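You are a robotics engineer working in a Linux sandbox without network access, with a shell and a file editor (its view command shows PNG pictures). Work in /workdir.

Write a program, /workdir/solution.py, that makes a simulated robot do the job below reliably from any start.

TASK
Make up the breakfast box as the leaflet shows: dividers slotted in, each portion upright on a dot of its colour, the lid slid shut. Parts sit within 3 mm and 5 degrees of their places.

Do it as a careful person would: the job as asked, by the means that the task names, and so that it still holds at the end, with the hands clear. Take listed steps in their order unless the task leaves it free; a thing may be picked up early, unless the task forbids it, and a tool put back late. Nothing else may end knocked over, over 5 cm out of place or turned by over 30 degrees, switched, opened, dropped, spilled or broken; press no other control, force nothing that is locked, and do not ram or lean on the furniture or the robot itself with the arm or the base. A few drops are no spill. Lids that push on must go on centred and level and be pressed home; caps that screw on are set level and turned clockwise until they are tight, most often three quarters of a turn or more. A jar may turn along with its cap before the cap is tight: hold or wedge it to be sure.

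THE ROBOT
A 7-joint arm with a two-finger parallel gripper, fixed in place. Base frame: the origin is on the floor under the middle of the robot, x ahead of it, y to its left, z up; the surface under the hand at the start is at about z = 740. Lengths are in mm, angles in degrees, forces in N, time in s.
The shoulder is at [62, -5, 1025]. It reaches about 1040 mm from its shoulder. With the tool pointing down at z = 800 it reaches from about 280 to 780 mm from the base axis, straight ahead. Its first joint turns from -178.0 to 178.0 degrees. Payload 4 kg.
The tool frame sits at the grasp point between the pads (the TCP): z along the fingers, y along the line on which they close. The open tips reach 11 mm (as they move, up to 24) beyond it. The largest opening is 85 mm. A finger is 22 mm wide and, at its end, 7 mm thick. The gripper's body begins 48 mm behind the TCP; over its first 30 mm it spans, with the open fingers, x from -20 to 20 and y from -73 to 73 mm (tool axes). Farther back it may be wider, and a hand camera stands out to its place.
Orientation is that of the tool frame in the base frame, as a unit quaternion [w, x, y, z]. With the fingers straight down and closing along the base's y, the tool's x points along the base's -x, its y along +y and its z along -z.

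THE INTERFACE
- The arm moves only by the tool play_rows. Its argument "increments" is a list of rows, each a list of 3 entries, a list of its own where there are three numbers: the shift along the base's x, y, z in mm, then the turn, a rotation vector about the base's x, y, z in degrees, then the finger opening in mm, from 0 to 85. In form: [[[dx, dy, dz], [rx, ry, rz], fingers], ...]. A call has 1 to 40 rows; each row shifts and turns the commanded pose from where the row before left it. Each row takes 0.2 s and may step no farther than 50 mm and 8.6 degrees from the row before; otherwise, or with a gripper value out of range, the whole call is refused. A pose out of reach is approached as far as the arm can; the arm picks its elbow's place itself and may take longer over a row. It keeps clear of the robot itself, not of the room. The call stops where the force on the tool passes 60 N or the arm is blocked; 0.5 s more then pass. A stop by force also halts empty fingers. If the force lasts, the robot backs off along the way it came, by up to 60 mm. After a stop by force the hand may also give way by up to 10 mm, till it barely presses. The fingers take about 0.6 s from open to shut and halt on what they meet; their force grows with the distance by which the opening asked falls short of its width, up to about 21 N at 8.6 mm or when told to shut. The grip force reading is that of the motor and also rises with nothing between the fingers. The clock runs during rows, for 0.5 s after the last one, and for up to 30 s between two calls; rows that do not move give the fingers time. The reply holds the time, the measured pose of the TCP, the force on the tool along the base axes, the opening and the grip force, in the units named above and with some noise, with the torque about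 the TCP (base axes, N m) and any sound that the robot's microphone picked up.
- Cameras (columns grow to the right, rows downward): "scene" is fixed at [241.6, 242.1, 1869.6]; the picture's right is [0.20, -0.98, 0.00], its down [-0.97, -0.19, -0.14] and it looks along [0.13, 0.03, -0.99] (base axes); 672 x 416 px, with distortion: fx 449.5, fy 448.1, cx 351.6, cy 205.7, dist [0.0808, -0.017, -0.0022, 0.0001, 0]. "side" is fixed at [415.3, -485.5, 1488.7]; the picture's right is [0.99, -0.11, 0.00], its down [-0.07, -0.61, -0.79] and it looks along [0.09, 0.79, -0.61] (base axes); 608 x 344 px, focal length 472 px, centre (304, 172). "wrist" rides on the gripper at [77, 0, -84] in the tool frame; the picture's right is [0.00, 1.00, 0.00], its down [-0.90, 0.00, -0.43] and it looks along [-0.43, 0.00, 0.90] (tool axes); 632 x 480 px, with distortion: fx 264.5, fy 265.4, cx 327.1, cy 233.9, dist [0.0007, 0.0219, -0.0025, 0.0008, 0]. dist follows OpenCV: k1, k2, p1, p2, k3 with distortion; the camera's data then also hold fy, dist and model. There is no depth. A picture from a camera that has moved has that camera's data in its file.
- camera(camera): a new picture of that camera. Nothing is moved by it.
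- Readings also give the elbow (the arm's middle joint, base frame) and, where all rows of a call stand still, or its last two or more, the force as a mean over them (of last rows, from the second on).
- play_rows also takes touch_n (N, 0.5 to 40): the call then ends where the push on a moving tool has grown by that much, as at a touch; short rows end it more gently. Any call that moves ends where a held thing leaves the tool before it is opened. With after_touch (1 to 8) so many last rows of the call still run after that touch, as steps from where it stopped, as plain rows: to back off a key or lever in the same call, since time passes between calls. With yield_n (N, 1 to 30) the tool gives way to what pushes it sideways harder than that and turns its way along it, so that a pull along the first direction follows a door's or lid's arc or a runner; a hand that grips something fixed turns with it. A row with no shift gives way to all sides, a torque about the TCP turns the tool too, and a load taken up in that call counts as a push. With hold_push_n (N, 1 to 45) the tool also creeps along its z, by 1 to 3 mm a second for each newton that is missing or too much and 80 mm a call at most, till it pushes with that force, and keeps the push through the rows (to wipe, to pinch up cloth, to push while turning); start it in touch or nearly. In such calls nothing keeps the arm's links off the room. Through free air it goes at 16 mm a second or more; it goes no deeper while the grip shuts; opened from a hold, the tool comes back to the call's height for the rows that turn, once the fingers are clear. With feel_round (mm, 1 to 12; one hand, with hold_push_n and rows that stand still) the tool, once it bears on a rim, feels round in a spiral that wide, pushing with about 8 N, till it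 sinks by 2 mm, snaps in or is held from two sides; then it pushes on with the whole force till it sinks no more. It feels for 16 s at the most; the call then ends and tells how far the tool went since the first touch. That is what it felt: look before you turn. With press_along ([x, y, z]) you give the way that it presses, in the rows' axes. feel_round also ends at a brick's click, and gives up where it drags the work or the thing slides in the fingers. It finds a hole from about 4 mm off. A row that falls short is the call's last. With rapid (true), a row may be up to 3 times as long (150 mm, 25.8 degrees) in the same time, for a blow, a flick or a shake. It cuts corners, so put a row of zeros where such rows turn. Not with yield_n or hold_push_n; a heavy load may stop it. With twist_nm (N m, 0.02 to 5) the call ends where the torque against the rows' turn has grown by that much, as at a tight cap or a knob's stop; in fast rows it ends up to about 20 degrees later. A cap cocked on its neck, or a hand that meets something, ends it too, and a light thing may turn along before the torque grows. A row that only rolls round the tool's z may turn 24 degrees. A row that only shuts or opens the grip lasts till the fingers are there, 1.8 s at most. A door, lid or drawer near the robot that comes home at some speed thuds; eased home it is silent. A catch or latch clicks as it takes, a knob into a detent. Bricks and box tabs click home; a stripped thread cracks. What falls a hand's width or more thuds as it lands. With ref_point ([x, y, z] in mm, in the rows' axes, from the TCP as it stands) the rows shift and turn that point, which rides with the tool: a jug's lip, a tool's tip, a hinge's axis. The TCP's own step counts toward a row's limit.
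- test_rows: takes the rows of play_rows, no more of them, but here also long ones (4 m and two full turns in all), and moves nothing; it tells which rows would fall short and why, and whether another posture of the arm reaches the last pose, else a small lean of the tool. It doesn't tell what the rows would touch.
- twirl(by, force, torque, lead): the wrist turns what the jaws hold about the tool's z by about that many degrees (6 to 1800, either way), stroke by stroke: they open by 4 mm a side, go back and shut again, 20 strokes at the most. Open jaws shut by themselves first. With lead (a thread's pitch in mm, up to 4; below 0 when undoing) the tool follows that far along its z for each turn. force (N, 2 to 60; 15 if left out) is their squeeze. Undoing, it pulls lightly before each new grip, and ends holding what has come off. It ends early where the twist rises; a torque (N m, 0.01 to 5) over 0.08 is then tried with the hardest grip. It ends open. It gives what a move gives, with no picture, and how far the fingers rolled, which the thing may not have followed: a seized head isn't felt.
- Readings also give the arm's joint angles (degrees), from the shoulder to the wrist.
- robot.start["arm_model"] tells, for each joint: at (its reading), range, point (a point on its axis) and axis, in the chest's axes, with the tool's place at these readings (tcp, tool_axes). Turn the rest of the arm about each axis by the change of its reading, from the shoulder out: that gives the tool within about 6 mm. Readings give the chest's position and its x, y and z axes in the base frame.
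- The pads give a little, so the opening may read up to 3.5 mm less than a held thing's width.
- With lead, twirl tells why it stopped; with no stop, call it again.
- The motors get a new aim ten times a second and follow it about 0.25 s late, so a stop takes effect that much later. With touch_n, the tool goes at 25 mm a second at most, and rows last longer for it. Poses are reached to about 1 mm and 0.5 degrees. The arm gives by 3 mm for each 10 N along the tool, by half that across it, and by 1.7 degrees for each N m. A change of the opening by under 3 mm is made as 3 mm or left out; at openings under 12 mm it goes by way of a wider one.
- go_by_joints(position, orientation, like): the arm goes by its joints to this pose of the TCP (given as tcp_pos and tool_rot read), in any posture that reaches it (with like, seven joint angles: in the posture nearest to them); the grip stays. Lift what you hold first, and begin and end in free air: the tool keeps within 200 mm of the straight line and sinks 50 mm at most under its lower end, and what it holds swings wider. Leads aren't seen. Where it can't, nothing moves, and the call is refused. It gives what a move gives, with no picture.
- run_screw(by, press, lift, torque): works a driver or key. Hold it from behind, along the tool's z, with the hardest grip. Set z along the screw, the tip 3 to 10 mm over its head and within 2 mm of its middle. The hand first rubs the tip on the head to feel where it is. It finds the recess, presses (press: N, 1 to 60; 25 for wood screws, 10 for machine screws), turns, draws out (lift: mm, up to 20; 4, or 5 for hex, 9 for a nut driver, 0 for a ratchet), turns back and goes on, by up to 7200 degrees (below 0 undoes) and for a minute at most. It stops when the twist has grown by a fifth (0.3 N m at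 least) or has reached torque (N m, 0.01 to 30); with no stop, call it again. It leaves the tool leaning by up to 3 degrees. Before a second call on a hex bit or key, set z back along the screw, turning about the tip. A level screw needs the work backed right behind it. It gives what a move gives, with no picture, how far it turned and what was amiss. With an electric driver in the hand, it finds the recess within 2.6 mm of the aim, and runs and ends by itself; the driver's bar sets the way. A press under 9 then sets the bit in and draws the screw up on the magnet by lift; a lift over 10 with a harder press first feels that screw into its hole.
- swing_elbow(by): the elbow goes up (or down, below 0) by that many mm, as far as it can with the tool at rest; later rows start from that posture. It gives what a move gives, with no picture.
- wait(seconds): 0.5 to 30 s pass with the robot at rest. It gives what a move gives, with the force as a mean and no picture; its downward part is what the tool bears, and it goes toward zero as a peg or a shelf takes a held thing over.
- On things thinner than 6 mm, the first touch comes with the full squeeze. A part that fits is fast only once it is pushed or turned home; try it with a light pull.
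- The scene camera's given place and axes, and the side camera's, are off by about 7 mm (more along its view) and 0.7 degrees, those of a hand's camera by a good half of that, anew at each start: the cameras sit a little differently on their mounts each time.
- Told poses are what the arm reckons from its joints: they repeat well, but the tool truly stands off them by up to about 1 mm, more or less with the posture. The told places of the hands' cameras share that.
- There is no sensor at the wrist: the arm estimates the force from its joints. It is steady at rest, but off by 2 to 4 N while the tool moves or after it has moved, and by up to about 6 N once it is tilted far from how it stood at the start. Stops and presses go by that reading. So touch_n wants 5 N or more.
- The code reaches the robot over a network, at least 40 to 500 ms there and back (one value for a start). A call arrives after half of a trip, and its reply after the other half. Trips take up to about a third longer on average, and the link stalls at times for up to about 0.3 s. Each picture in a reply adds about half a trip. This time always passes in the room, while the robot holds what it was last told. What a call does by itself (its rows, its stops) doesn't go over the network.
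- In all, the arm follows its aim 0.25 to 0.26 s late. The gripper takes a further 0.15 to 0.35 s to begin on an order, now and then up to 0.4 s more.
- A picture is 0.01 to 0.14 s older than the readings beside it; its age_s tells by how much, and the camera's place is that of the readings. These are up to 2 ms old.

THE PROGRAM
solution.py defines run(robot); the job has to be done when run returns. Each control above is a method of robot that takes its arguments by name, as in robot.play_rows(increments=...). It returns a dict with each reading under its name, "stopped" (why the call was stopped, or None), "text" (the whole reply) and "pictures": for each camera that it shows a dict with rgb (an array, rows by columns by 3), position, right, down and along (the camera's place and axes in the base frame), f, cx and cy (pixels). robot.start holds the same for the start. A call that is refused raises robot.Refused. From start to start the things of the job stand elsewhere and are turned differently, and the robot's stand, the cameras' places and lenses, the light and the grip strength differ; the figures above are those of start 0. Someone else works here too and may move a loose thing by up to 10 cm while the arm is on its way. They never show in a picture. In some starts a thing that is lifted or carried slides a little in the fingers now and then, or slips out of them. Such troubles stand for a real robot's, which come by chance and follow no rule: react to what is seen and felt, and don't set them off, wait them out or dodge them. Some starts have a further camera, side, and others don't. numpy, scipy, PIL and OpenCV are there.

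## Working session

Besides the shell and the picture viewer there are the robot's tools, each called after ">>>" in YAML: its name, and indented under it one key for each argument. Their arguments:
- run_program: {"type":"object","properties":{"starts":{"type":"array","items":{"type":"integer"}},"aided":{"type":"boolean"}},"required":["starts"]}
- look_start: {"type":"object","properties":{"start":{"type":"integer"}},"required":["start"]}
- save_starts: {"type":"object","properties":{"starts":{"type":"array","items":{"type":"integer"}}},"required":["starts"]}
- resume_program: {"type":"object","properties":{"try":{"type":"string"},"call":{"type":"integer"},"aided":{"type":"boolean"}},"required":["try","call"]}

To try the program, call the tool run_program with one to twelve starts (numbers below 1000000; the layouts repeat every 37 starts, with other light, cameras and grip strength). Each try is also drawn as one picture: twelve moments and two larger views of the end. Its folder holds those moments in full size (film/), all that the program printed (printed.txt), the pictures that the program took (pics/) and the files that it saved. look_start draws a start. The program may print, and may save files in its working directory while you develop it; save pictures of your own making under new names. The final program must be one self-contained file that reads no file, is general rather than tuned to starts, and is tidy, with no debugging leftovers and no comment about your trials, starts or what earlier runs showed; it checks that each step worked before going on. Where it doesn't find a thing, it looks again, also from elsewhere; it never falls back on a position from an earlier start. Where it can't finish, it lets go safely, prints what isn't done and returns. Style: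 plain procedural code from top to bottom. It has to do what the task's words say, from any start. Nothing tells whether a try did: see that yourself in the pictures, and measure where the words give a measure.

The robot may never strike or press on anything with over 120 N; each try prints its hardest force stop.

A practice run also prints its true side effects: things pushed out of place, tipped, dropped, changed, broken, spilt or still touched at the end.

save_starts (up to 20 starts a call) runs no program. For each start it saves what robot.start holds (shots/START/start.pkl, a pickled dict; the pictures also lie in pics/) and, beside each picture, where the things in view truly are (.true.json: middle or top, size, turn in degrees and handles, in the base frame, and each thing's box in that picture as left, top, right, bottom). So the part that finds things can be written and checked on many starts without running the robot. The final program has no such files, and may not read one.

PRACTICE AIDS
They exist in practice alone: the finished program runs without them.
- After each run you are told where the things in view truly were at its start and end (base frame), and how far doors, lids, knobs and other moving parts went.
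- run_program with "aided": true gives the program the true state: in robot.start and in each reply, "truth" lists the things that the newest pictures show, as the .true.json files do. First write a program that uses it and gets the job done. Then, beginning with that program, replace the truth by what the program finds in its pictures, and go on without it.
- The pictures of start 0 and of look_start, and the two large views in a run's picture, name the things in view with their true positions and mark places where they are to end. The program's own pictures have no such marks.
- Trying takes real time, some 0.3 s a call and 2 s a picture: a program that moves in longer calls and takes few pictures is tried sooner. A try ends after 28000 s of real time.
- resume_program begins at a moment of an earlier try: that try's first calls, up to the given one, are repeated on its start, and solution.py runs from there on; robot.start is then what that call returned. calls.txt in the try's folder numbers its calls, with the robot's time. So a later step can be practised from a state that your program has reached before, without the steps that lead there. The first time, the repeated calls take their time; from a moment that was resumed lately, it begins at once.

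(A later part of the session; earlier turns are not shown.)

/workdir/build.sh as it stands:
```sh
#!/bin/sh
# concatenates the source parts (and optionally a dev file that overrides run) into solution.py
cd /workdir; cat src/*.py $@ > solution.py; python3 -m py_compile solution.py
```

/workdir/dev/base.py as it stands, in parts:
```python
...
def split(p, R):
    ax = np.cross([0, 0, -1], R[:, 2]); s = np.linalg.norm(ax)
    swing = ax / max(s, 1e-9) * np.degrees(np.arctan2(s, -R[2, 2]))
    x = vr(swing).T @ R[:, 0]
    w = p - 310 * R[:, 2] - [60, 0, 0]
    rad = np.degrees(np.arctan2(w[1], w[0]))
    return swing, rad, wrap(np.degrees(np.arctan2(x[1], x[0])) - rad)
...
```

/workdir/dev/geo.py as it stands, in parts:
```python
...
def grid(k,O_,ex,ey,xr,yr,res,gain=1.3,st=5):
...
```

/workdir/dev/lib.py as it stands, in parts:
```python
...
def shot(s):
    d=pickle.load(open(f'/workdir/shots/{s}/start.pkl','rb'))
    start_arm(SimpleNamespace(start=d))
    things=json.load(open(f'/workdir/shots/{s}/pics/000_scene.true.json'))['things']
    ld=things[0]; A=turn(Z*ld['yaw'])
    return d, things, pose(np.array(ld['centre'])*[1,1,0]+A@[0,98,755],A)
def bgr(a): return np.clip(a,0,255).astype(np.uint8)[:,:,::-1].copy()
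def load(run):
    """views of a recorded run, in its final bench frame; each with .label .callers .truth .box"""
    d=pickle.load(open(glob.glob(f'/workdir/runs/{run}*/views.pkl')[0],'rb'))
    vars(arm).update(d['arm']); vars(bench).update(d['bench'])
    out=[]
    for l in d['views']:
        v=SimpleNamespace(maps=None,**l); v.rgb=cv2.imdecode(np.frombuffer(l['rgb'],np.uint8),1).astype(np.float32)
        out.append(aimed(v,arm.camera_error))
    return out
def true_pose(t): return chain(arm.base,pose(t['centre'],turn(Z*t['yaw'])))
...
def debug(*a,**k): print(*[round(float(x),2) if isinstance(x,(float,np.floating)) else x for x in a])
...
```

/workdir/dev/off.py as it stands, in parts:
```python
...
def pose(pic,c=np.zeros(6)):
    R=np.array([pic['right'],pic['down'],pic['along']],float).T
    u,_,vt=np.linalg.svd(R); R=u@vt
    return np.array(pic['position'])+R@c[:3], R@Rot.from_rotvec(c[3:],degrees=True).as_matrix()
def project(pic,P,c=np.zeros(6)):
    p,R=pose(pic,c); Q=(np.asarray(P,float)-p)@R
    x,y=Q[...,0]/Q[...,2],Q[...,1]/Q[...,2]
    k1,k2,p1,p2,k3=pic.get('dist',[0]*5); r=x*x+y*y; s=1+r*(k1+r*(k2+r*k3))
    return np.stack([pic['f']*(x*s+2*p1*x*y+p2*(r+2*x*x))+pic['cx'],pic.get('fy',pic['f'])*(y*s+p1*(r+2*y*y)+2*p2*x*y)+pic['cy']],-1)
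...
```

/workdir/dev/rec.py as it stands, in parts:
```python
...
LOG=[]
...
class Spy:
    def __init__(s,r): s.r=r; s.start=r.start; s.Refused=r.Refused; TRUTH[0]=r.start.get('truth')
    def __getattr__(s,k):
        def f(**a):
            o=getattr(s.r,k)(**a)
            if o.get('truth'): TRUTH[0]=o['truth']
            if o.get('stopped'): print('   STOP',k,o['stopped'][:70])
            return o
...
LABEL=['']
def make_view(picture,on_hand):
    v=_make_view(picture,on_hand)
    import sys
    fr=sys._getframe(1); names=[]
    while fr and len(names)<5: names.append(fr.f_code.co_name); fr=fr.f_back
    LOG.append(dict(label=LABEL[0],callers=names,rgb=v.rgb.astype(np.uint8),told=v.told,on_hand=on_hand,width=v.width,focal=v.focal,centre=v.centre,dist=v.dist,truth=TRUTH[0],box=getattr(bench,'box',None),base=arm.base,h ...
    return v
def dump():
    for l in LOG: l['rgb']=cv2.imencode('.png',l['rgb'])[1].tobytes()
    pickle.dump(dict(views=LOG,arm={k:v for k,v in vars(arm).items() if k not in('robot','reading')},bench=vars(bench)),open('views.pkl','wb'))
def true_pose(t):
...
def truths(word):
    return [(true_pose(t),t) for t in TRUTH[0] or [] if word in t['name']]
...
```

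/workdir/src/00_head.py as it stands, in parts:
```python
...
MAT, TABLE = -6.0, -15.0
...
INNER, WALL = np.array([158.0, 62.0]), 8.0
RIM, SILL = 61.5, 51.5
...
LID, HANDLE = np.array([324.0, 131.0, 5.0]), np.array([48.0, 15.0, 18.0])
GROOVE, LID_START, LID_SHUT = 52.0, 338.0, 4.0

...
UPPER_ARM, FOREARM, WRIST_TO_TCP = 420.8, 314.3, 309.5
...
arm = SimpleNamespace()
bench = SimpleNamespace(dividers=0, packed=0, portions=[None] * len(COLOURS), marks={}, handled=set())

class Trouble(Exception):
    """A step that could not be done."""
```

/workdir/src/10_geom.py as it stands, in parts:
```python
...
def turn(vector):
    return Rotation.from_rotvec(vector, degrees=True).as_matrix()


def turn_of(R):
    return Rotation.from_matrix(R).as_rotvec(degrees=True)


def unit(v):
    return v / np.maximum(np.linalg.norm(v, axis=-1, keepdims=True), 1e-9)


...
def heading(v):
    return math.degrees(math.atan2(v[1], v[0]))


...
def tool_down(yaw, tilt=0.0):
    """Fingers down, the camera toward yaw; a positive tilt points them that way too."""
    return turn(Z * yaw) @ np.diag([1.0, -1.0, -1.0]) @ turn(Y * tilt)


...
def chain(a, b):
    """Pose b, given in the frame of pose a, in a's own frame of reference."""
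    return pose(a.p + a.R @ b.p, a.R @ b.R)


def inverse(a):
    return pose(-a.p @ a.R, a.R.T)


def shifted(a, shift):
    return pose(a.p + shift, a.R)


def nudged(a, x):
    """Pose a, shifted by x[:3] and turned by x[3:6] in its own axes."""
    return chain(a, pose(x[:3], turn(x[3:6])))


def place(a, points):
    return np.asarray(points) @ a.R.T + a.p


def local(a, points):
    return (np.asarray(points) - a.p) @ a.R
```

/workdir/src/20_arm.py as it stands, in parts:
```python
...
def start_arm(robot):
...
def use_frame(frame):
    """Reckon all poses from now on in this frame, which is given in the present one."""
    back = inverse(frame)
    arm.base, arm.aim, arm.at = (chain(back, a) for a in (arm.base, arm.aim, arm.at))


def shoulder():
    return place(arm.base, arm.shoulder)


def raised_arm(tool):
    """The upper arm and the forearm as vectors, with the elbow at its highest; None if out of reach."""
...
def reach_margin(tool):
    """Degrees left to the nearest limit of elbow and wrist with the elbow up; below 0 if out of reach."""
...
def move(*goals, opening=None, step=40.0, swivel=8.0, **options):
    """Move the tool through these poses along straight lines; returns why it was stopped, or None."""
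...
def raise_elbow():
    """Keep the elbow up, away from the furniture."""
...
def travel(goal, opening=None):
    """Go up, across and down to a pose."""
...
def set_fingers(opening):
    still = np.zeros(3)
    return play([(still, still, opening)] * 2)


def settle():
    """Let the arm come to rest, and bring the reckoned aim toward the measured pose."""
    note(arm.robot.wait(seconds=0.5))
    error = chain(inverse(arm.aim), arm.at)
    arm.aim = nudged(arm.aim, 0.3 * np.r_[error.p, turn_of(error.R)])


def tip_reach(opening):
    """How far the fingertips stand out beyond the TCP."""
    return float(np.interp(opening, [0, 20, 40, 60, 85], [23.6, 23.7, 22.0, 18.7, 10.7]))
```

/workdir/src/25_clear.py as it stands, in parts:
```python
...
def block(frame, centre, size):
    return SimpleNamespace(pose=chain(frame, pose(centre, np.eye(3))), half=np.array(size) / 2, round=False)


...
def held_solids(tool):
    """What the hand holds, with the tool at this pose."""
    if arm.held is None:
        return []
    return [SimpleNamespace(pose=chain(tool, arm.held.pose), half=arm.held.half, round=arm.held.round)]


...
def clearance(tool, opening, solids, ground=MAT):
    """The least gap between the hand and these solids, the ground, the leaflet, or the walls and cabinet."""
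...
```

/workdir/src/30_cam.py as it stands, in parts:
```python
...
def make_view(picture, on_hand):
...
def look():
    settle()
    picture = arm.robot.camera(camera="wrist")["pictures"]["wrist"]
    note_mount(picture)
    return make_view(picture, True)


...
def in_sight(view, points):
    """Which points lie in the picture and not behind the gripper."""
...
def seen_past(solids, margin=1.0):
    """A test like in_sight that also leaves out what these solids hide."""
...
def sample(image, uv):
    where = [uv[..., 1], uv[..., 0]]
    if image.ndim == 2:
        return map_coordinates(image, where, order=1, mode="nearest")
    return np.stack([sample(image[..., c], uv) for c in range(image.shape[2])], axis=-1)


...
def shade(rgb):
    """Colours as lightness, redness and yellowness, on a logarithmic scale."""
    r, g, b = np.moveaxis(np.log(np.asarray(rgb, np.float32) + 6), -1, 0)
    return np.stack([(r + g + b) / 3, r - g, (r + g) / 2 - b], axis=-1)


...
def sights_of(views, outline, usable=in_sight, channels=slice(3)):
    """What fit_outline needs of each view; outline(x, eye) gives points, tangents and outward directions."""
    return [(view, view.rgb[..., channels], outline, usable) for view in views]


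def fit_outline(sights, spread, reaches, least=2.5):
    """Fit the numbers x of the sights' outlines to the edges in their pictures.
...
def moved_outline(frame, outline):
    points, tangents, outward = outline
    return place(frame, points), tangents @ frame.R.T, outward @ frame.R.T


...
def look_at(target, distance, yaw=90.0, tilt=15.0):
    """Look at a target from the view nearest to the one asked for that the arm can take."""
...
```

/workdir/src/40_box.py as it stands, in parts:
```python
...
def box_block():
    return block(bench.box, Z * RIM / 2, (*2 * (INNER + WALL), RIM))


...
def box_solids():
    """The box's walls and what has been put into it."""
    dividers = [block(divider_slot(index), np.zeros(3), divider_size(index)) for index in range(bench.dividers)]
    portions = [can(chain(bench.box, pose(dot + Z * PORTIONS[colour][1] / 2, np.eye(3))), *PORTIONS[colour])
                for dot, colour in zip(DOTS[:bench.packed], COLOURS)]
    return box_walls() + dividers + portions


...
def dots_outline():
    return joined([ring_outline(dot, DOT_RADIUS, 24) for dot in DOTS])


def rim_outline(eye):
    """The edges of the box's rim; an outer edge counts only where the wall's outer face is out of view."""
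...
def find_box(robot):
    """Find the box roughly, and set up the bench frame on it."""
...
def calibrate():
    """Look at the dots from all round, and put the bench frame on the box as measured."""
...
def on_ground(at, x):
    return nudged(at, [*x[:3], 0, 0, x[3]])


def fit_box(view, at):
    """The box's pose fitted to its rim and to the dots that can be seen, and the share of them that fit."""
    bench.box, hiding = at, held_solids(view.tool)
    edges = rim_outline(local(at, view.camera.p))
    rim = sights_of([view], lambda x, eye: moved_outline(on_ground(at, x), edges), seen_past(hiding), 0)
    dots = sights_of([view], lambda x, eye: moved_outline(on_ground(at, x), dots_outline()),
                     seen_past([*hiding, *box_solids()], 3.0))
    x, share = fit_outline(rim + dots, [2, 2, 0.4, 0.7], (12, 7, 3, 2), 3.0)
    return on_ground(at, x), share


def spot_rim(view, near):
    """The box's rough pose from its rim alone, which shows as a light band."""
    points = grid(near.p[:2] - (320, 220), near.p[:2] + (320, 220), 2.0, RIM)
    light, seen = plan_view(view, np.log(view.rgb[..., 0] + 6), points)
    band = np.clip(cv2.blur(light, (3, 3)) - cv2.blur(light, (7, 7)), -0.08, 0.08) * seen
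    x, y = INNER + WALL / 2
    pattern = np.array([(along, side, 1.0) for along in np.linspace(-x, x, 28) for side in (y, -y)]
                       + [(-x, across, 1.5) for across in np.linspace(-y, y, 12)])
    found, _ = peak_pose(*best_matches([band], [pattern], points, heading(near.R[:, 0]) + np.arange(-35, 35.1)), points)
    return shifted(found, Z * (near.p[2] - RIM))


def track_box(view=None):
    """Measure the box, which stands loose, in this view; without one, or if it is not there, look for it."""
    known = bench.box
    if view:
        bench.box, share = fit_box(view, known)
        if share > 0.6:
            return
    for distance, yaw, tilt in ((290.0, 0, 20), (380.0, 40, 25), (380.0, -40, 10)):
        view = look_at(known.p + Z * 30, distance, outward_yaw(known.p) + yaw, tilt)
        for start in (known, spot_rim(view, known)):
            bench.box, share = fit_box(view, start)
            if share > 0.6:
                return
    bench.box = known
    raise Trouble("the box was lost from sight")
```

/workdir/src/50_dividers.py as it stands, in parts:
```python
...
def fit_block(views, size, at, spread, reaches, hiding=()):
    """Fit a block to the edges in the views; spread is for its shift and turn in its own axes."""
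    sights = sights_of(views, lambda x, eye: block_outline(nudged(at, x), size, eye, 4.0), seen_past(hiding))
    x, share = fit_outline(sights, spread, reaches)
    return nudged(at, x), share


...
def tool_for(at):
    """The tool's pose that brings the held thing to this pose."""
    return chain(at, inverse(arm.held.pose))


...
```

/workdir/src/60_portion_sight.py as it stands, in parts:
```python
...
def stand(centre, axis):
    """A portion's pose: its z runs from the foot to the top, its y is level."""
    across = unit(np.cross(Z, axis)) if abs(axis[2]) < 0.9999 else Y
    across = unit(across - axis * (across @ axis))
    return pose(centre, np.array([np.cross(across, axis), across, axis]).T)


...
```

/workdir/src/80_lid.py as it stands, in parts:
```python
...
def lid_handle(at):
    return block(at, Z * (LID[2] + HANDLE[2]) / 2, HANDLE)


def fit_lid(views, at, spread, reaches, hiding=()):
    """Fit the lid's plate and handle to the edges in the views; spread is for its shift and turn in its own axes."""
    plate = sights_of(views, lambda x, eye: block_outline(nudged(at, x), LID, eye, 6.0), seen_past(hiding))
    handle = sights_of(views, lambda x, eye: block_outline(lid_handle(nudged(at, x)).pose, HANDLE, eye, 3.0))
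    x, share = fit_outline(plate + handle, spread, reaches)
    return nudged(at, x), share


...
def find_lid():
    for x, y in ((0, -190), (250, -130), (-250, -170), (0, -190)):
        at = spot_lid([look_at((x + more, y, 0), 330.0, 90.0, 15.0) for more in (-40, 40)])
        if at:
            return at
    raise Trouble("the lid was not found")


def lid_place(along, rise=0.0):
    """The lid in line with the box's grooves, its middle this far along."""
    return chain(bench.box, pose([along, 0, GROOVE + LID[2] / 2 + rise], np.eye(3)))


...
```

View /workdir/v/a.png

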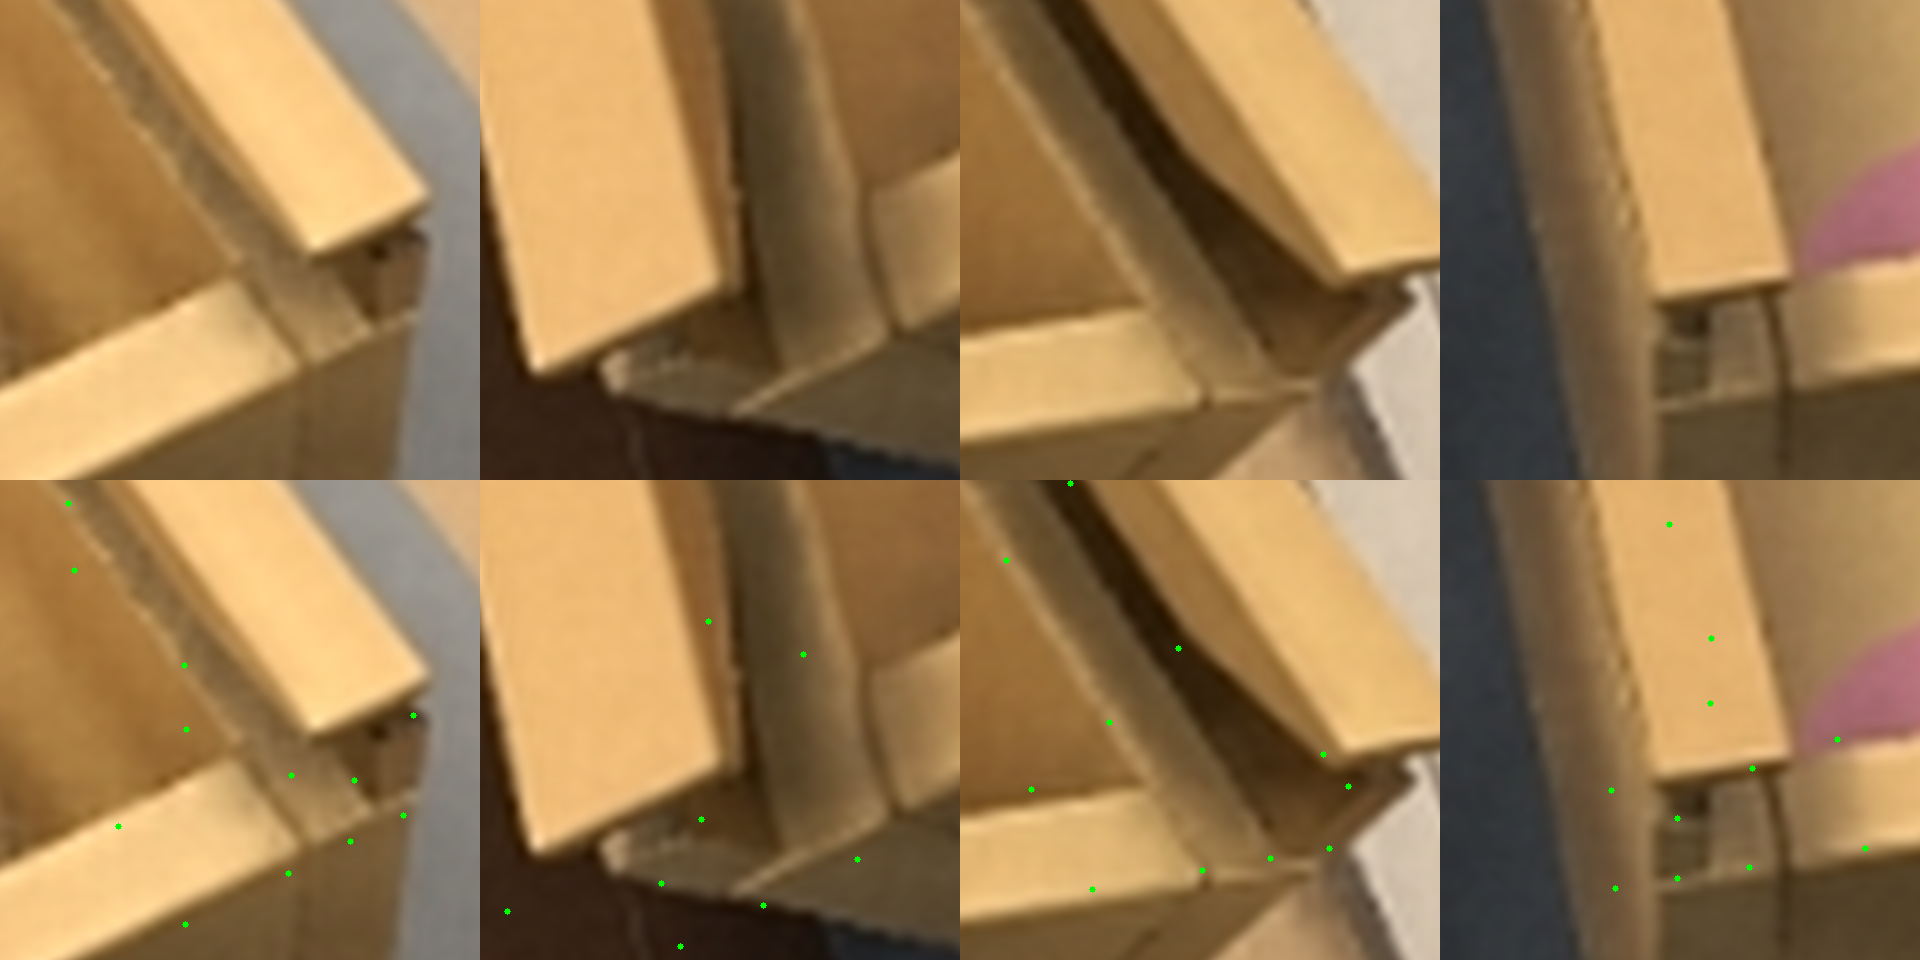

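```bash
cd /workdir && cat > dev/t31.py <<'E'
exec(open('/workdir/dev/lib.py').read())
for s in range(37):
    d,things,F=shot(s); use_frame(F); bench.box=pose(np.zeros(3),np.eye(3))
    lid=[true_pose(t) for t in things if 'lid' in t['name']][0]
    sc=make_view(d['pictures']['scene'],False)
    out=[]
    for yaw in (0,180):
        best=[]
        for tilt in range(-30,35,5):
            R=tool_down(yaw,tilt)
            m=min(reach_margin(pose(np.array(p)-R[:,2]*23.7,R)) for p in (lid.p*[1,1,0]+Z*2,lid.p*[1,1,0]+Z*80,(345,17,60),(345,17,80),(200,40,72),(200,-40,72),(210,0,60)))
            best.append((round(m),tilt))
        ok=[b for b in best if b[0]>4]
        out.append((yaw,min(ok,key=lambda b:abs(b[1])) if ok else max(best)))
    # does the arm hide the box?
    tool=pose((338,0,83),tool_down(0)); L=raised_arm(tool) or raised_arm(pose((338,0,83),tool_down(0,20)))
    S=shoulder(); pts=np.vstack([np.linspace(S,S+L[0],12),np.linspace(S+L[0],S+L[0]+L[1],12),np.linspace(S+L[0]+L[1],tool.p,12)])
    box=grid((-166,-70),(60,71),20.,60).reshape(-1,3); c=sc.camera.p
    ray=unit(box-c); q=pts-c
    dist=np.linalg.norm(q[None]-(ray@q.T)[...,None]*ray[:,None],axis=-1).min()
    print(s,shoulder().round(),lid.p[:2].round(),out,'cam',c.round(),'gap',round(dist),in_sight(sc,box).mean().round(2), 'mm/px',(np.linalg.norm(c)/sc.focal[0]).round(1))
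E
python3 dev/t31.py
```

```text
0 [  52. -590.  270.] [   0. -193.] [(0, (9, 0)), (180, (9, 0))] cam [  10. -291. 1115.] gap 202 1.0 mm/px 2.6
1 [ 103. -540.  270.] [   0. -193.] [(0, (5, 0)), (180, (5, 0))] cam [ 182. -132. 1107.] gap 172 1.0 mm/px 3.1
2 [  10. -472.  270.] [  -0. -192.] [(0, (4, -30)), (180, (6, -30))] cam [ 431. -398. 1338.] gap 6 1.0 mm/px 2.6
3 [ 152. -590.  270.] [  -1. -192.] [(0, (12, 0)), (180, (12, 0))] cam [  -5. -358. 1051.] gap 235 1.0 mm/px 2.4
4 [  52. -640.  270.] [  -0. -193.] [(0, (7, 15)), (180, (7, -15))] cam [ 274. -344. 1076.] gap 114 1.0 mm/px 2.8
5 [ 153. -640.  270.] [   1. -192.] [(0, (8, 0)), (180, (8, 0))] cam [ 217. -405. 1085.] gap 149 1.0 mm/px 2.7
6 [  52. -689.  270.] [   0. -191.] [(0, (-90, 30)), (180, (-90, 30))] cam [  66.  -35. 1103.] gap 155 1.0 mm/px 2.3
7 [ 152. -589.  270.] [ -42. -198.] [(0, (13, 0)), (180, (13, 0))] cam [  75.   98. 1094.] gap 261 1.0 mm/px 2.0
8 [  52. -590.  270.] [   0. -193.] [(0, (9, 0)), (180, (9, 0))] cam [ 321. -521. 1382.] gap 79 1.0 mm/px 2.8
9 [ 152. -589.  270.] [  -1. -192.] [(0, (12, 0)), (180, (12, 0))] cam [ 167.  169. 1423.] gap 240 1.0 mm/px 2.6
10 [ 103. -589.  270.] [ -15. -213.] [(0, (8, 0)), (180, (8, 0))] cam [-219. -207. 1057.] gap 280 1.0 mm/px 3.4
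11 [  52. -640.  270.] [ -28. -206.] [(0, (8, 15)), (180, (8, -15))] cam [ -87. -305. 1094.] gap 242 1.0 mm/px 3.2
12 [ 153. -640.  270.] [   1. -192.] [(0, (8, 0)), (180, (8, 0))] cam [  88. -275. 1089.] gap 218 1.0 mm/px 2.0
13 [ 103. -540.  270.] [   0. -193.] [(0, (5, 0)), (180, (5, 0))] cam [-240. -260. 1050.] gap 279 1.0 mm/px 2.9
14 [ 103. -540.  270.] [   0. -193.] [(0, (5, 0)), (180, (5, 0))] cam [ 201. -553. 1375.] gap 115 1.0 mm/px 2.7
15 [  52. -640.  270.] [  -0. -193.] [(0, (8, 15)), (180, (8, -15))] cam [-104. -426. 1400.] gap 230 1.0 mm/px 2.6
16 [  52. -590.  270.] [   0. -193.] [(0, (9, 0)), (180, (9, 0))] cam [ -78.   81. 1082.] gap 285 1.0 mm/px 2.1
17 [  60. -472.  270.] [  -0. -192.] [(0, (4, 15)), (180, (6, -20))] cam [ -60. -123. 1101.] gap 243 1.0 mm/px 2.9
18 [ 103. -589.  270.] [   1. -192.] [(0, (10, 0)), (180, (10, 0))] cam [-111. -361. 1078.] gap 257 1.0 mm/px 2.7
19 [  52. -640.  270.] [  -0. -193.] [(0, (7, 15)), (180, (7, -15))] cam [ 301.  -59. 1092.] gap 152 1.0 mm/px 3.1
20 [ -40. -472.  270.] [  -0. -192.] [(0, (3, -15)), (180, (3, 15))] cam [ -53.  -86. 1454.] gap 202 1.0 mm/px 2.8
21 [ 152. -590.  270.] [  -1. -192.] [(0, (12, 0)), (180, (12, 0))] cam [-133. -370. 1060.] gap 283 1.0 mm/px 2.4
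22 [ 152. -589.  270.] [  -1. -192.] [(0, (12, 0)), (180, (12, 0))] cam [ 306. -495. 1366.] gap 114 1.0 mm/px 2.6
23 [  52. -640.  270.] [ -30. -200.] [(0, (8, 15)), (180, (8, -15))] cam [ 266. -437. 1044.] gap 97 1.0 mm/px 3.0
24 [  52. -539.  270.] [  -0. -191.] [(0, (5, 5)), (180, (5, -5))] cam [-140. -296. 1050.] gap 247 1.0 mm/px 3.2
25 [ 153. -640.  270.] [   1. -192.] [(0, (8, 0)), (180, (8, 0))] cam [ -77. -262. 1097.] gap 281 1.0 mm/px 2.9
26 [  52. -590.  270.] [   0. -193.] [(0, (9, 0)), (180, (9, 0))] cam [ 152. -532. 1059.] gap 104 1.0 mm/px 2.6
27 [ 103. -590.  270.] [   1. -192.] [(0, (10, 0)), (180, (10, 0))] cam [ 303. -321. 1065.] gap 94 1.0 mm/px 3.4
28 [ 152. -589.  270.] [  -1. -192.] [(0, (12, 0)), (180, (12, 0))] cam [-104. -386. 1086.] gap 274 1.0 mm/px 2.8
29 [ 103. -589.  270.] [   1. -192.] [(0, (10, 0)), (180, (10, 0))] cam [  30.  -41. 1120.] gap 250 1.0 mm/px 2.7
30 [ 152. -540.  270.] [  -1. -192.] [(0, (7, 0)), (180, (7, 0))] cam [ -42. -396. 1077.] gap 239 1.0 mm/px 2.1
31 [   2. -540.  270.] [   0. -193.] [(0, (6, -10)), (180, (6, -10))] cam [   1. -309. 1099.] gap 170 1.0 mm/px 2.8
32 [ 103. -589.  270.] [   1. -192.] [(0, (10, 0)), (180, (10, 0))] cam [  -7.   56. 1101.] gap 275 1.0 mm/px 2.2
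33 [ 102. -540.  270.] [   0. -193.] [(0, (8, 5)), (180, (8, -5))] cam [ -81.    9. 1100.] gap 285 1.0 mm/px 2.6
34 [  53. -640.  270.] [  -0. -193.] [(0, (8, 15)), (180, (8, -15))] cam [  85. -323. 1090.] gap 183 1.0 mm/px 2.8
35 [   3. -640.  270.] [   1. -192.] [(0, (5, 20)), (180, (5, -20))] cam [  59.  -73. 1103.] gap 217 1.0 mm/px 3.0
36 [  52. -640.  270.] [  -0. -193.] [(0, (8, 15)), (180, (8, -15))] cam [  28.  -85. 1102.] gap 237 1.0 mm/px 2.6
```

```bash
cd /workdir && python3 - <<'E'
import re
s=open('src/40_box.py').read()
old=s[s.index('def fit_box(view, at):'):s.index('def spot_rim(')]
new='''def fit_box(views, at):
    """The box's pose fitted to its rim and to the dots that can be seen, and the share of them that fit."""
    bench.box = at

    def sights_in(view):
        hiding = held_solids(view.tool) + ([block(bench.lid, np.zeros(3), LID)] if bench.lid else [])
        edges = rim_outline(local(at, view.camera.p))
        return (sights_of([view], lambda x, eye: moved_outline(on_ground(at, x), edges), seen_past(hiding), 0)
                + sights_of([view], lambda x, eye: moved_outline(on_ground(at, x), dots_outline()),
                            seen_past(hiding + box_solids(), 3.0)))

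    x, share = fit_outline([sight for view in views for sight in sights_in(view)],
                           [2, 2, 0.4 * len(views), 0.7], (12, 7, 3, 2), 3.0)
    return on_ground(at, x), share


'''
s=s.replace(old,new).replace('fit_box(view, known)','fit_box([view], known)').replace('fit_box(view, start)','fit_box([view], start)')
open('src/40_box.py','w').write(s)
s=open('src/00_head.py').read()
s=s.replace("GROOVE, LID_START, LID_SHUT = 52.0, 338.0, 4.0","GROOVE, LID_PLAY, LID_SHUT = 52.0, 0.8, 4.0\nMOUTH = INNER[0] + WALL")
s=s.replace("marks={}, handled=set())","marks={}, handled=set(), lid=None)")
open('src/00_head.py','w').write(s)

s=open('src/80_lid.py').read()
s=s[:s.index('def lid_place(')]+'''def lid_place(along):
    """The lid in the box's grooves, its middle this far along."""
    return chain(bench.box, pose([along, 0, GROOVE + LID[2] / 2], np.eye(3)))


def lid_entering(depth, inset, rise, skew):
    """The lid askew at the box's mouth, its front corner leading and the other one a little higher.

    The leading corner is this deep in the box and this high over the sill; at the mouth,
    the lid's side is this far from the wall of the front groove.
    """
    across = inset + depth * math.tan(math.radians(skew)) - LID[1] / 2 - LID_PLAY
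    corner = pose([MOUTH - depth, across, GROOVE + rise], turn(-Z * skew) @ turn(X * skew / 10))
    return chain(bench.box, chain(corner, pose(LID / 2, np.eye(3))))


def lid_over_rim(side):
    return nudged(lid_place(190.0), [0, 22.0 * side, 19.0, 0, 0, 0])


def lid_grip(at):
    """The tool's pose on the lid's handle with which the arm best reaches the lid and the box's mouth."""
    def grip(yaw, tilt):
        R = tool_down(yaw, tilt)
        return pose(Z * (LID[2] / 2 + 2.5 + 11 * abs(R[2, 0])) - R[:, 2] * tip_reach(HANDLE[1]), R)

    def merit(angles):
        frames = (at, shifted(at, Z * 80), lid_entering(-10, 8, 15, 7), lid_over_rim(1), lid_place(135.0))
        tools = [chain(frame, grip(*angles)) for frame in frames]
        return min(8.0, *(min(reach_margin(tool), clearance(tool, 32.0, [], TABLE) + 5) for tool in tools)) - abs(angles[1]) / 10

    best = max(itertools.product((180.0, 0.0), range(-10, 35, 5)), key=merit)
    debug("grip", best, merit(best))
    return grip(*best)


def take_lid():
    at = find_lid()
    track_box()
    grip = lid_grip(at)
    travel(shifted(chain(at, grip), Z * 70), opening=85.0)
    seen, share = fit_lid([look()], at, [2, 2, 0.3, 0.01, 0.01, 0.5], (6, 3, 2), [box_block()])
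    debug("hover", share, local(at, seen.p))
    if share < 0.5:
        raise Trouble("the lid is no longer where it was")
    tool = chain(seen, grip)
    set_fingers(32.0)
    move(shifted(tool, Z * 70), shifted(tool, Z * 28), step=15.0)
    if move(tool, step=5.0, touch_n=8.0):
        raise Trouble("the fingers met something beside the lid's handle")
    set_fingers(0.0)
    if abs(arm.width - HANDLE[1]) > 4:
        raise Trouble("the lid's handle was missed")
    arm.held = block(inverse(grip), np.zeros(3), LID)
    measure_held_lid([look()])
    move(shifted(tool, Z * 30), shifted(tool, Z * 80), step=8.0)


def measure_held_lid(views):
    at = chain(views[-1].tool, arm.held.pose)
    seen, share = fit_lid(views[-1:], at, [2, 1, 2, 1, 2, 1], (10, 5, 3, 2))
    debug("held", share, local(at, seen.p), turn_of(at.R.T @ seen.R) * 10)
    if share < 0.4:
        raise Trouble("the lid is not seen in the hand")
    arm.held.pose = chain(inverse(views[-1].tool), seen)


def arm_solids():
    """Blocks round the arm's three long links."""
    joints = [shoulder(), place(arm.base, arm.reading["elbow"]), place(arm.at, -Z * WRIST_TO_TCP), arm.at.p]
    return [block(stand((a + b) / 2, unit(b - a)), np.zeros(3), (150, 150, np.linalg.norm(b - a) + 120))
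            for a, b in zip(joints, joints[1:])]


def overview():
    """The scene camera's view, and a test for what the arm leaves open in it."""
    settle()
    return make_view(arm.robot.camera(camera="scene")["pictures"]["scene"], False), seen_past(arm_solids())


def box_drift(before):
    """How far the box has been pushed along since this overview; 0 where the arm hides it."""
    (first, was_open), (second, is_open) = before, overview()
    points = place(bench.box, grid((-150, -44), (60, 45), 4.0, 40.0)).reshape(-1, 3)
    points = points[was_open(first, points) & is_open(second, points)]
    if len(points) < 150:
        debug("hidden")
        return 0.0
    old = shade(sample(first.rgb, project(first, points)))
    shifts = np.arange(0.0, 61.0, 1.0)
    changes = np.array([shade(sample(second.rgb, project(second, points - shift * bench.box.R[:, 0]))) - old
                        for shift in shifts])
    return shifts[np.abs(changes - np.median(changes, axis=1, keepdims=True)).mean(axis=(1, 2)).argmin()]


def enter_lid():
    """Set one corner of the lid into its groove, square the lid up and slide it in till the box bears it."""
    views = []
    for side in (1, -1):
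        move(tool_for(lid_over_rim(side)), step=20.0)
        raise_elbow()
        views.append(look())
    measure_held_lid(views)
    old = bench.box
    bench.box, share = fit_box(views, bench.box)
    debug("box", share, local(old, bench.box.p), turn_of(old.R.T @ bench.box.R)[2] * 10)
    move(tool_for(lid_entering(-10, 8, 19, 7)), step=15.0)
    move(tool_for(lid_entering(-10, 8, 3, 7)), step=5.0)
    measure_held_lid([look()])
    before = overview()
    for way in ((8, 8, 3, 7), (8, 8, 0, 7), (8, -2, 0, 7), (16, -2, 0, 5), (26, -1.2, 0, 0)):
        move(tool_for(lid_entering(*way)), step=2.0, swivel=0.6, touch_n=15.0)
        settle()
        debug(way, arm.force, arm.at.p - arm.aim.p)
    debug("drift", box_drift(before))
    bench.box = nudged(bench.box, [0, -0.6, 0, 0, 0, -0.35])
    for along in (260, 200, 135):
        move(tool_for(lid_place(along)), step=5.0, touch_n=15.0)
        d = box_drift(before)
        debug(along, arm.force, arm.at.p - arm.aim.p, "drift", d)
        if d > 20:
            raise Trouble("the lid pushes the box along")
    old = bench.box
    seen, share = fit_box([look()], bench.box)
    debug("box", share, local(old, seen.p), turn_of(old.R.T @ seen.R)[2] * 10)
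    set_fingers(26.0)
    bench.lid = chain(arm.at, arm.held.pose)
    arm.held = None
    move(shifted(arm.aim, Z * 40), step=8.0)


def lid_gap():
    """Measure from above how far the lid is from shut."""
    view = look_at(place(bench.box, [local(bench.box, bench.lid.p)[0] / 2 - 20, 0, RIM]), 260.0, 90.0, 20.0)
    track_box(view)
    along = local(bench.box, bench.lid.p)[0]
    handle, share = fit_block([view], HANDLE, lid_handle(lid_place(along)).pose, [5, 1, 1, 0.01, 0.01, 0.01], (12, 6, 3, 2))
    debug("gap", share, local(bench.box, handle.p), along)
    bench.lid = lid_place(local(bench.box, handle.p)[0])
    return local(bench.box, handle.p)[0] - LID_SHUT


def push_lid(gap):
    """Push the lid home by its handle with the fingers shut."""
    def pusher(along, yaw, lean):
        R = turn(X * lean) @ tool_down(yaw)
        tip = np.array([along + HANDLE[0] / 2 + 11, 0, GROOVE + LID[2] + 4 + 7 * abs(R[1, 2])])
        return chain(bench.box, pose(tip - R[:, 2] * tip_reach(0.0), R))

    start, end = LID_SHUT + gap + 7, LID_SHUT - 2.5
    angles = max(itertools.product((0.0, 180.0), range(0, 35, 5)), key=lambda angles: min(
        8.0, *(reach_margin(shifted(pusher(along, *angles), Z * up)) for along in (start, end) for up in (0, 45))) - angles[1] / 10)
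    travel(shifted(pusher(start, *angles), Z * 45), opening=0.0)
    if move(pusher(start, *angles), step=5.0, touch_n=8.0):
        raise Trouble("the fingers met something behind the lid's handle")
    before = overview()
    move(pusher(min(start, LID_SHUT + 8), *angles), step=5.0, touch_n=25.0)
    settle(); debug("push", angles, arm.force, box_drift(before))
    move(pusher(end, *angles), step=2.0, touch_n=25.0)
    settle(); debug("push", arm.force, box_drift(before))
    bench.lid = lid_place(LID_SHUT)
    move(pusher(end + 6, *angles), shifted(pusher(end + 6, *angles), Z * 45), step=8.0)
    set_fingers(85.0)


def shut_lid():
    take_lid()
    enter_lid()
    set_fingers(85.0)
    push_lid(lid_gap())
    lid_gap()


'''
open('src/80_lid.py','w').write(s)

s=open('dev/rec.py').read()
s=s.replace("def __init__(s,r): s.r=r;","def __init__(s,r):\n        s.n=0\n        for k,p in r.start['pictures'].items(): p['_n']=k\n        s.r=r;")
s=s.replace("            if o.get('truth')","            if k=='camera':\n                o['pictures'][a['camera']]['_n']=s.n; s.n+=1\n            if o.get('truth')")
s=s.replace("rgb=v.rgb.astype(np.uint8),","n=picture['_n'],joints=arm.reading['joint angles'],lid=bench.lid,")
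s=s.replace("    for l in LOG: l['rgb']=cv2.imencode('.png',l['rgb'])[1].tobytes()\n","")
open('dev/rec.py','w').write(s)
s=open('dev/lib.py').read()
s=s.replace("""v.rgb=cv2.imdecode(np.frombuffer(l['rgb'],np.uint8),1).astype(np.float32)""","""
        if 'rgb' in l: v.rgb=cv2.imdecode(np.frombuffer(l['rgb'],np.uint8),1).astype(np.float32)
        else:
            v.file=f"{folder}/pics/000_{l['n']}.png" if isinstance(l['n'],str) else files[l['n']]
            v.rgb=cv2.imread(v.file)[:,:,::-1].astype(np.float32) if keep(v) else None""")
s=s.replace("def load(run):","def load(run,keep=lambda v:True):").replace("""    d=pickle.load(open(glob.glob(f'/workdir/runs/{run}*/views.pkl')[0],'rb'))
""","""    folder=glob.glob(f'/workdir/runs/{run}*')[0]; d=pickle.load(open(folder+'/views.pkl','rb'))
    files=sorted((f for f in glob.glob(folder+'/pics/*.png') if not os.path.basename(f).startswith('000_')),key=lambda f:int(os.path.basename(f).split('_')[0]))
""")
open('dev/lib.py','w').write(s)
E
cat > dev/l2.py <<'E'
def run(robot):
    robot=Spy(robot)
    try:
        start_arm(robot)
        find_box(robot)
        LABEL[0]='cal'; calibrate()
        LABEL[0]='L'; shut_lid()
        for p,t in truths('lid'): print('true lid',local(bench.box,p.p),t['tilt'],'box',bench.box.p,round(heading(bench.box.R[:,0]),1))
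    except Trouble as e: print('TROUBLE',e)
    finally:
        dump()
E
./build.sh dev/rec.py dev/l2.py
```

```text
(no output)
```

>>> run_program:
  starts: [15]
  aided: true

```text
start 15: the program ran to its end; ended at 138 s after 96 calls; force stops 0; side effects: none; picture: runs/020_start15/film.png
truly, at the start (base frame, mm): long divider middle [406.0, 420.0, 770.0], turned -45.0 degrees; short divider middle [175.0, 688.0, 770.0], turned 45.0 degrees; short divider middle [204.0, 658.0, 770.0], turned 45.0 degrees; short divider middle [234.0, 629.0, 770.0], turned 45.0 degrees; short divider middle [264.0, 599.0, 770.0], turned 45.0 degrees; strawberry jam jar middle [726.0, 195.0, 772.0], turned -27.0 degrees; marmalade jar middle [712.0, 21.0, 759.0], turned -129.0 degrees; plum jam jar middle [662.0, 126.0, 772.0], turned 50.0 degrees; nut spread jar middle [537.0, 124.0, 772.0], turned -109.0 degrees; biscuit roll middle [682.0, 349.0, 772.0], turned 8.0 degrees; green tea tin middle [575.0, 57.0, 771.0], turned -145.0 degrees; ground coffee tin middle [742.0, 81.0, 762.0], turned -69.0 degrees; creamer tub middle [734.0, 305.0, 769.0], turned -126.0 degrees; creamer tub middle [764.0, 151.0, 769.0], turned -52.0 degrees; sugar drum middle [860.0, 176.0, 758.0], turned 50.0 degrees; sliding lid middle [339.0, 353.0, 760.0], turned -45.0 degrees
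truly, at the end (base frame, mm): long divider middle [406.0, 420.0, 770.0], turned -45.0 degrees; short divider middle [175.0, 688.0, 770.0], turned 45.0 degrees; short divider middle [204.0, 658.0, 770.0], turned 45.0 degrees; short divider middle [234.0, 629.0, 770.0], turned 45.0 degrees; short divider middle [264.0, 599.0, 770.0], turned 45.0 degrees; strawberry jam jar middle [726.0, 195.0, 772.0], turned -27.0 degrees; marmalade jar middle [712.0, 21.0, 759.0], turned -129.0 degrees; plum jam jar middle [662.0, 126.0, 772.0], turned 50.0 degrees; nut spread jar middle [537.0, 124.0, 772.0], turned -109.0 degrees; biscuit roll middle [682.0, 349.0, 772.0], turned 8.0 degrees; green tea tin middle [575.0, 57.0, 771.0], turned -145.0 degrees; ground coffee tin middle [742.0, 81.0, 762.0], turned -69.0 degrees; creamer tub middle [734.0, 305.0, 769.0], turned -126.0 degrees; creamer tub middle [764.0, 151.0, 769.0], turned -52.0 degrees; sugar drum middle [860.0, 176.0, 758.0], turned 50.0 degrees; sliding lid middle [478.0, 487.0, 818.0], turned -45.0 degrees
truly, parts that move: letter box door of flat 7 turns from 0 (shut) to 88 (open) degrees: 0 at the start, 0 to 0 on the way, 0 at the end
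cal elbow 34.84 [49.5 15.6  4.8]
L lid 1.43 0.91 [   3.  -192.8   -3.7] 0.04
L grip (180.0, 0) 8.0
L hover 0.89 [-1.1  0.6  0.2]
L held 0.74 [0.7 0.2 0.1] [ 1.7 -1.8 -7.7]
L held 0.74 [-0.1 -0.1 -0.1] [ 0.1  1.  -1.3]
L box 0.87 [-0.1  2.5  0.6] 0.63
L held 0.69 [ 0.1 -0.1 -0.2] [-0.7  1.9 -1.2]
L (8, 8, 3, 7) [-0.5 -0.1 -1.4] [ 0.2  0.5 -0.1]
L (8, 8, 0, 7) [-0.9  0.9 -0.9] [ 0.1  0.4 -0.2]
L (8, -2, 0, 7) [ 0.5  3.  -0.5] [0.8 0.5 0.2]
L (16, -2, 0, 5) [ 1.   1.7 -1.1] [ 0.2  0.4 -0.1]
L (26, -1.2, 0, 0) [ 0.3  0.6 -1.3] [-0.   0.1  0.1]
L drift 0.0
L 260 [-1.  -0.9 -1.8] [-0.3 -0.2  0.1] drift 0.0
L 200 [-0.4  0.1 -2.8] [-0.6 -0.2  0.1] drift 0.0
L 135 [-1.1  0.9 -1.9] [-0.2 -0.3  0.1] drift 0.0
L box 0.78 [ 0.  -0.8 -0.1] -1.62
L gap 0.83 [134.    0.7  66.1] 134.59
L push (0.0, 0) [-0.6  1.   0.2] 22.0
L push [4.  0.5 1.7] 38.0
L gap 0.83 [ 3.5  0.7 66.3] 4.41
true lid [ 3.6  0.7 62.8] 0 box [-0.5 -1.   0.9] -0.3
```

View /workdir/runs/020_start15/film.png

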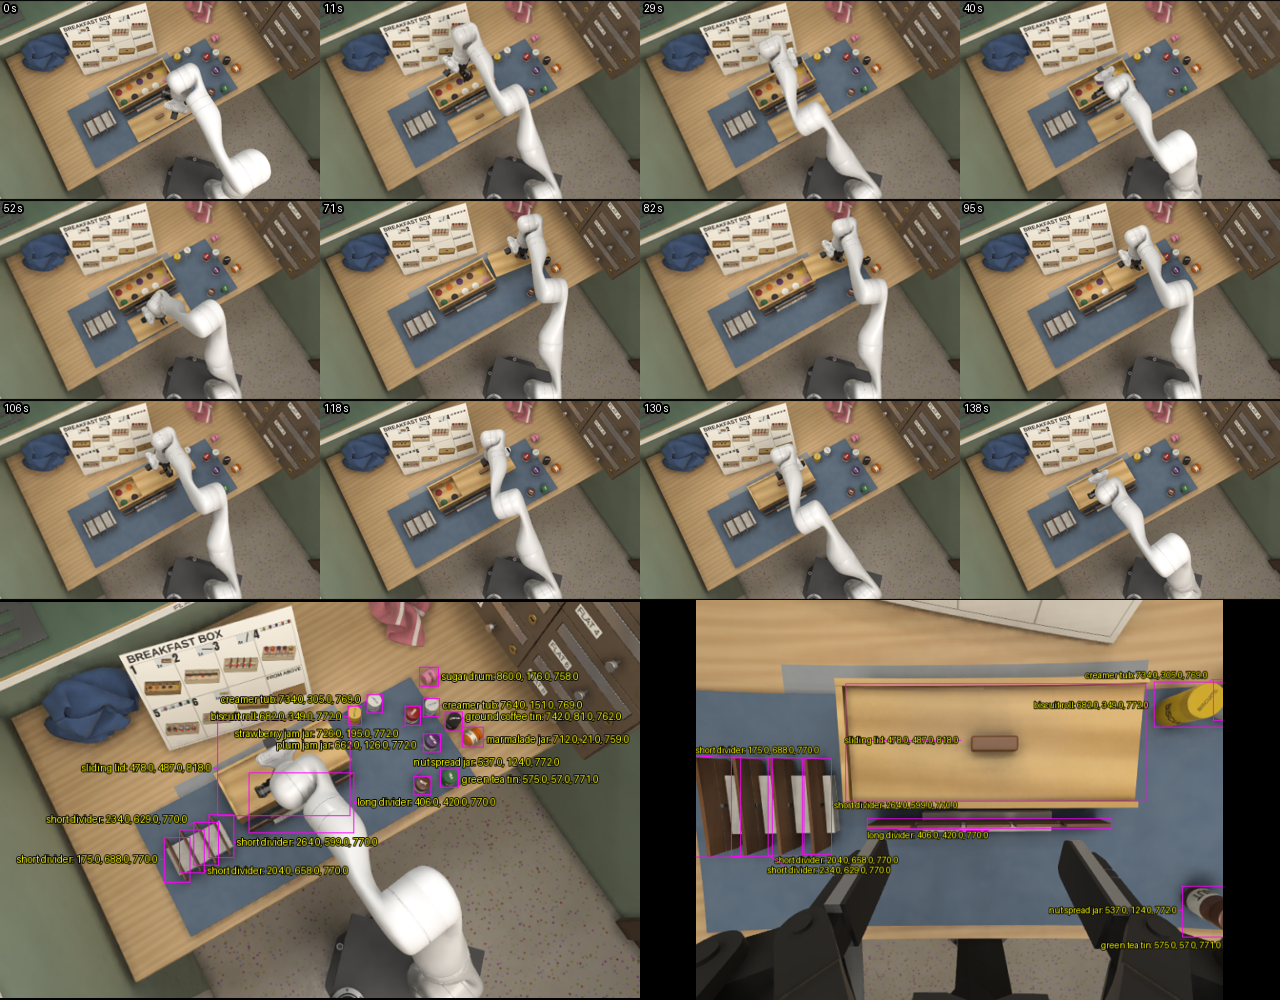

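```bash
cd /workdir && sed -i 's/settle(); debug("push", angles, arm.force, box_drift(before))/settle(); debug("push", angles, arm.force)/; s/settle(); debug("push", arm.force, box_drift(before))/settle(); debug("push", arm.force)/' src/80_lid.py && python3 - <<'E'
s=open('/workdir/src/80_lid.py').read()
s=s.replace("    before = overview()\n    move(pusher(min","    move(pusher(min")
s=s.replace("""        settle()
        debug(way, arm.force, arm.at.p - arm.aim.p)
""","""        settle()
        debug(arm.force, end="")
""")
open('/workdir/src/80_lid.py','w').write(s)
E
./build.sh dev/rec.py dev/l2.py
```

```text
(no output)
```

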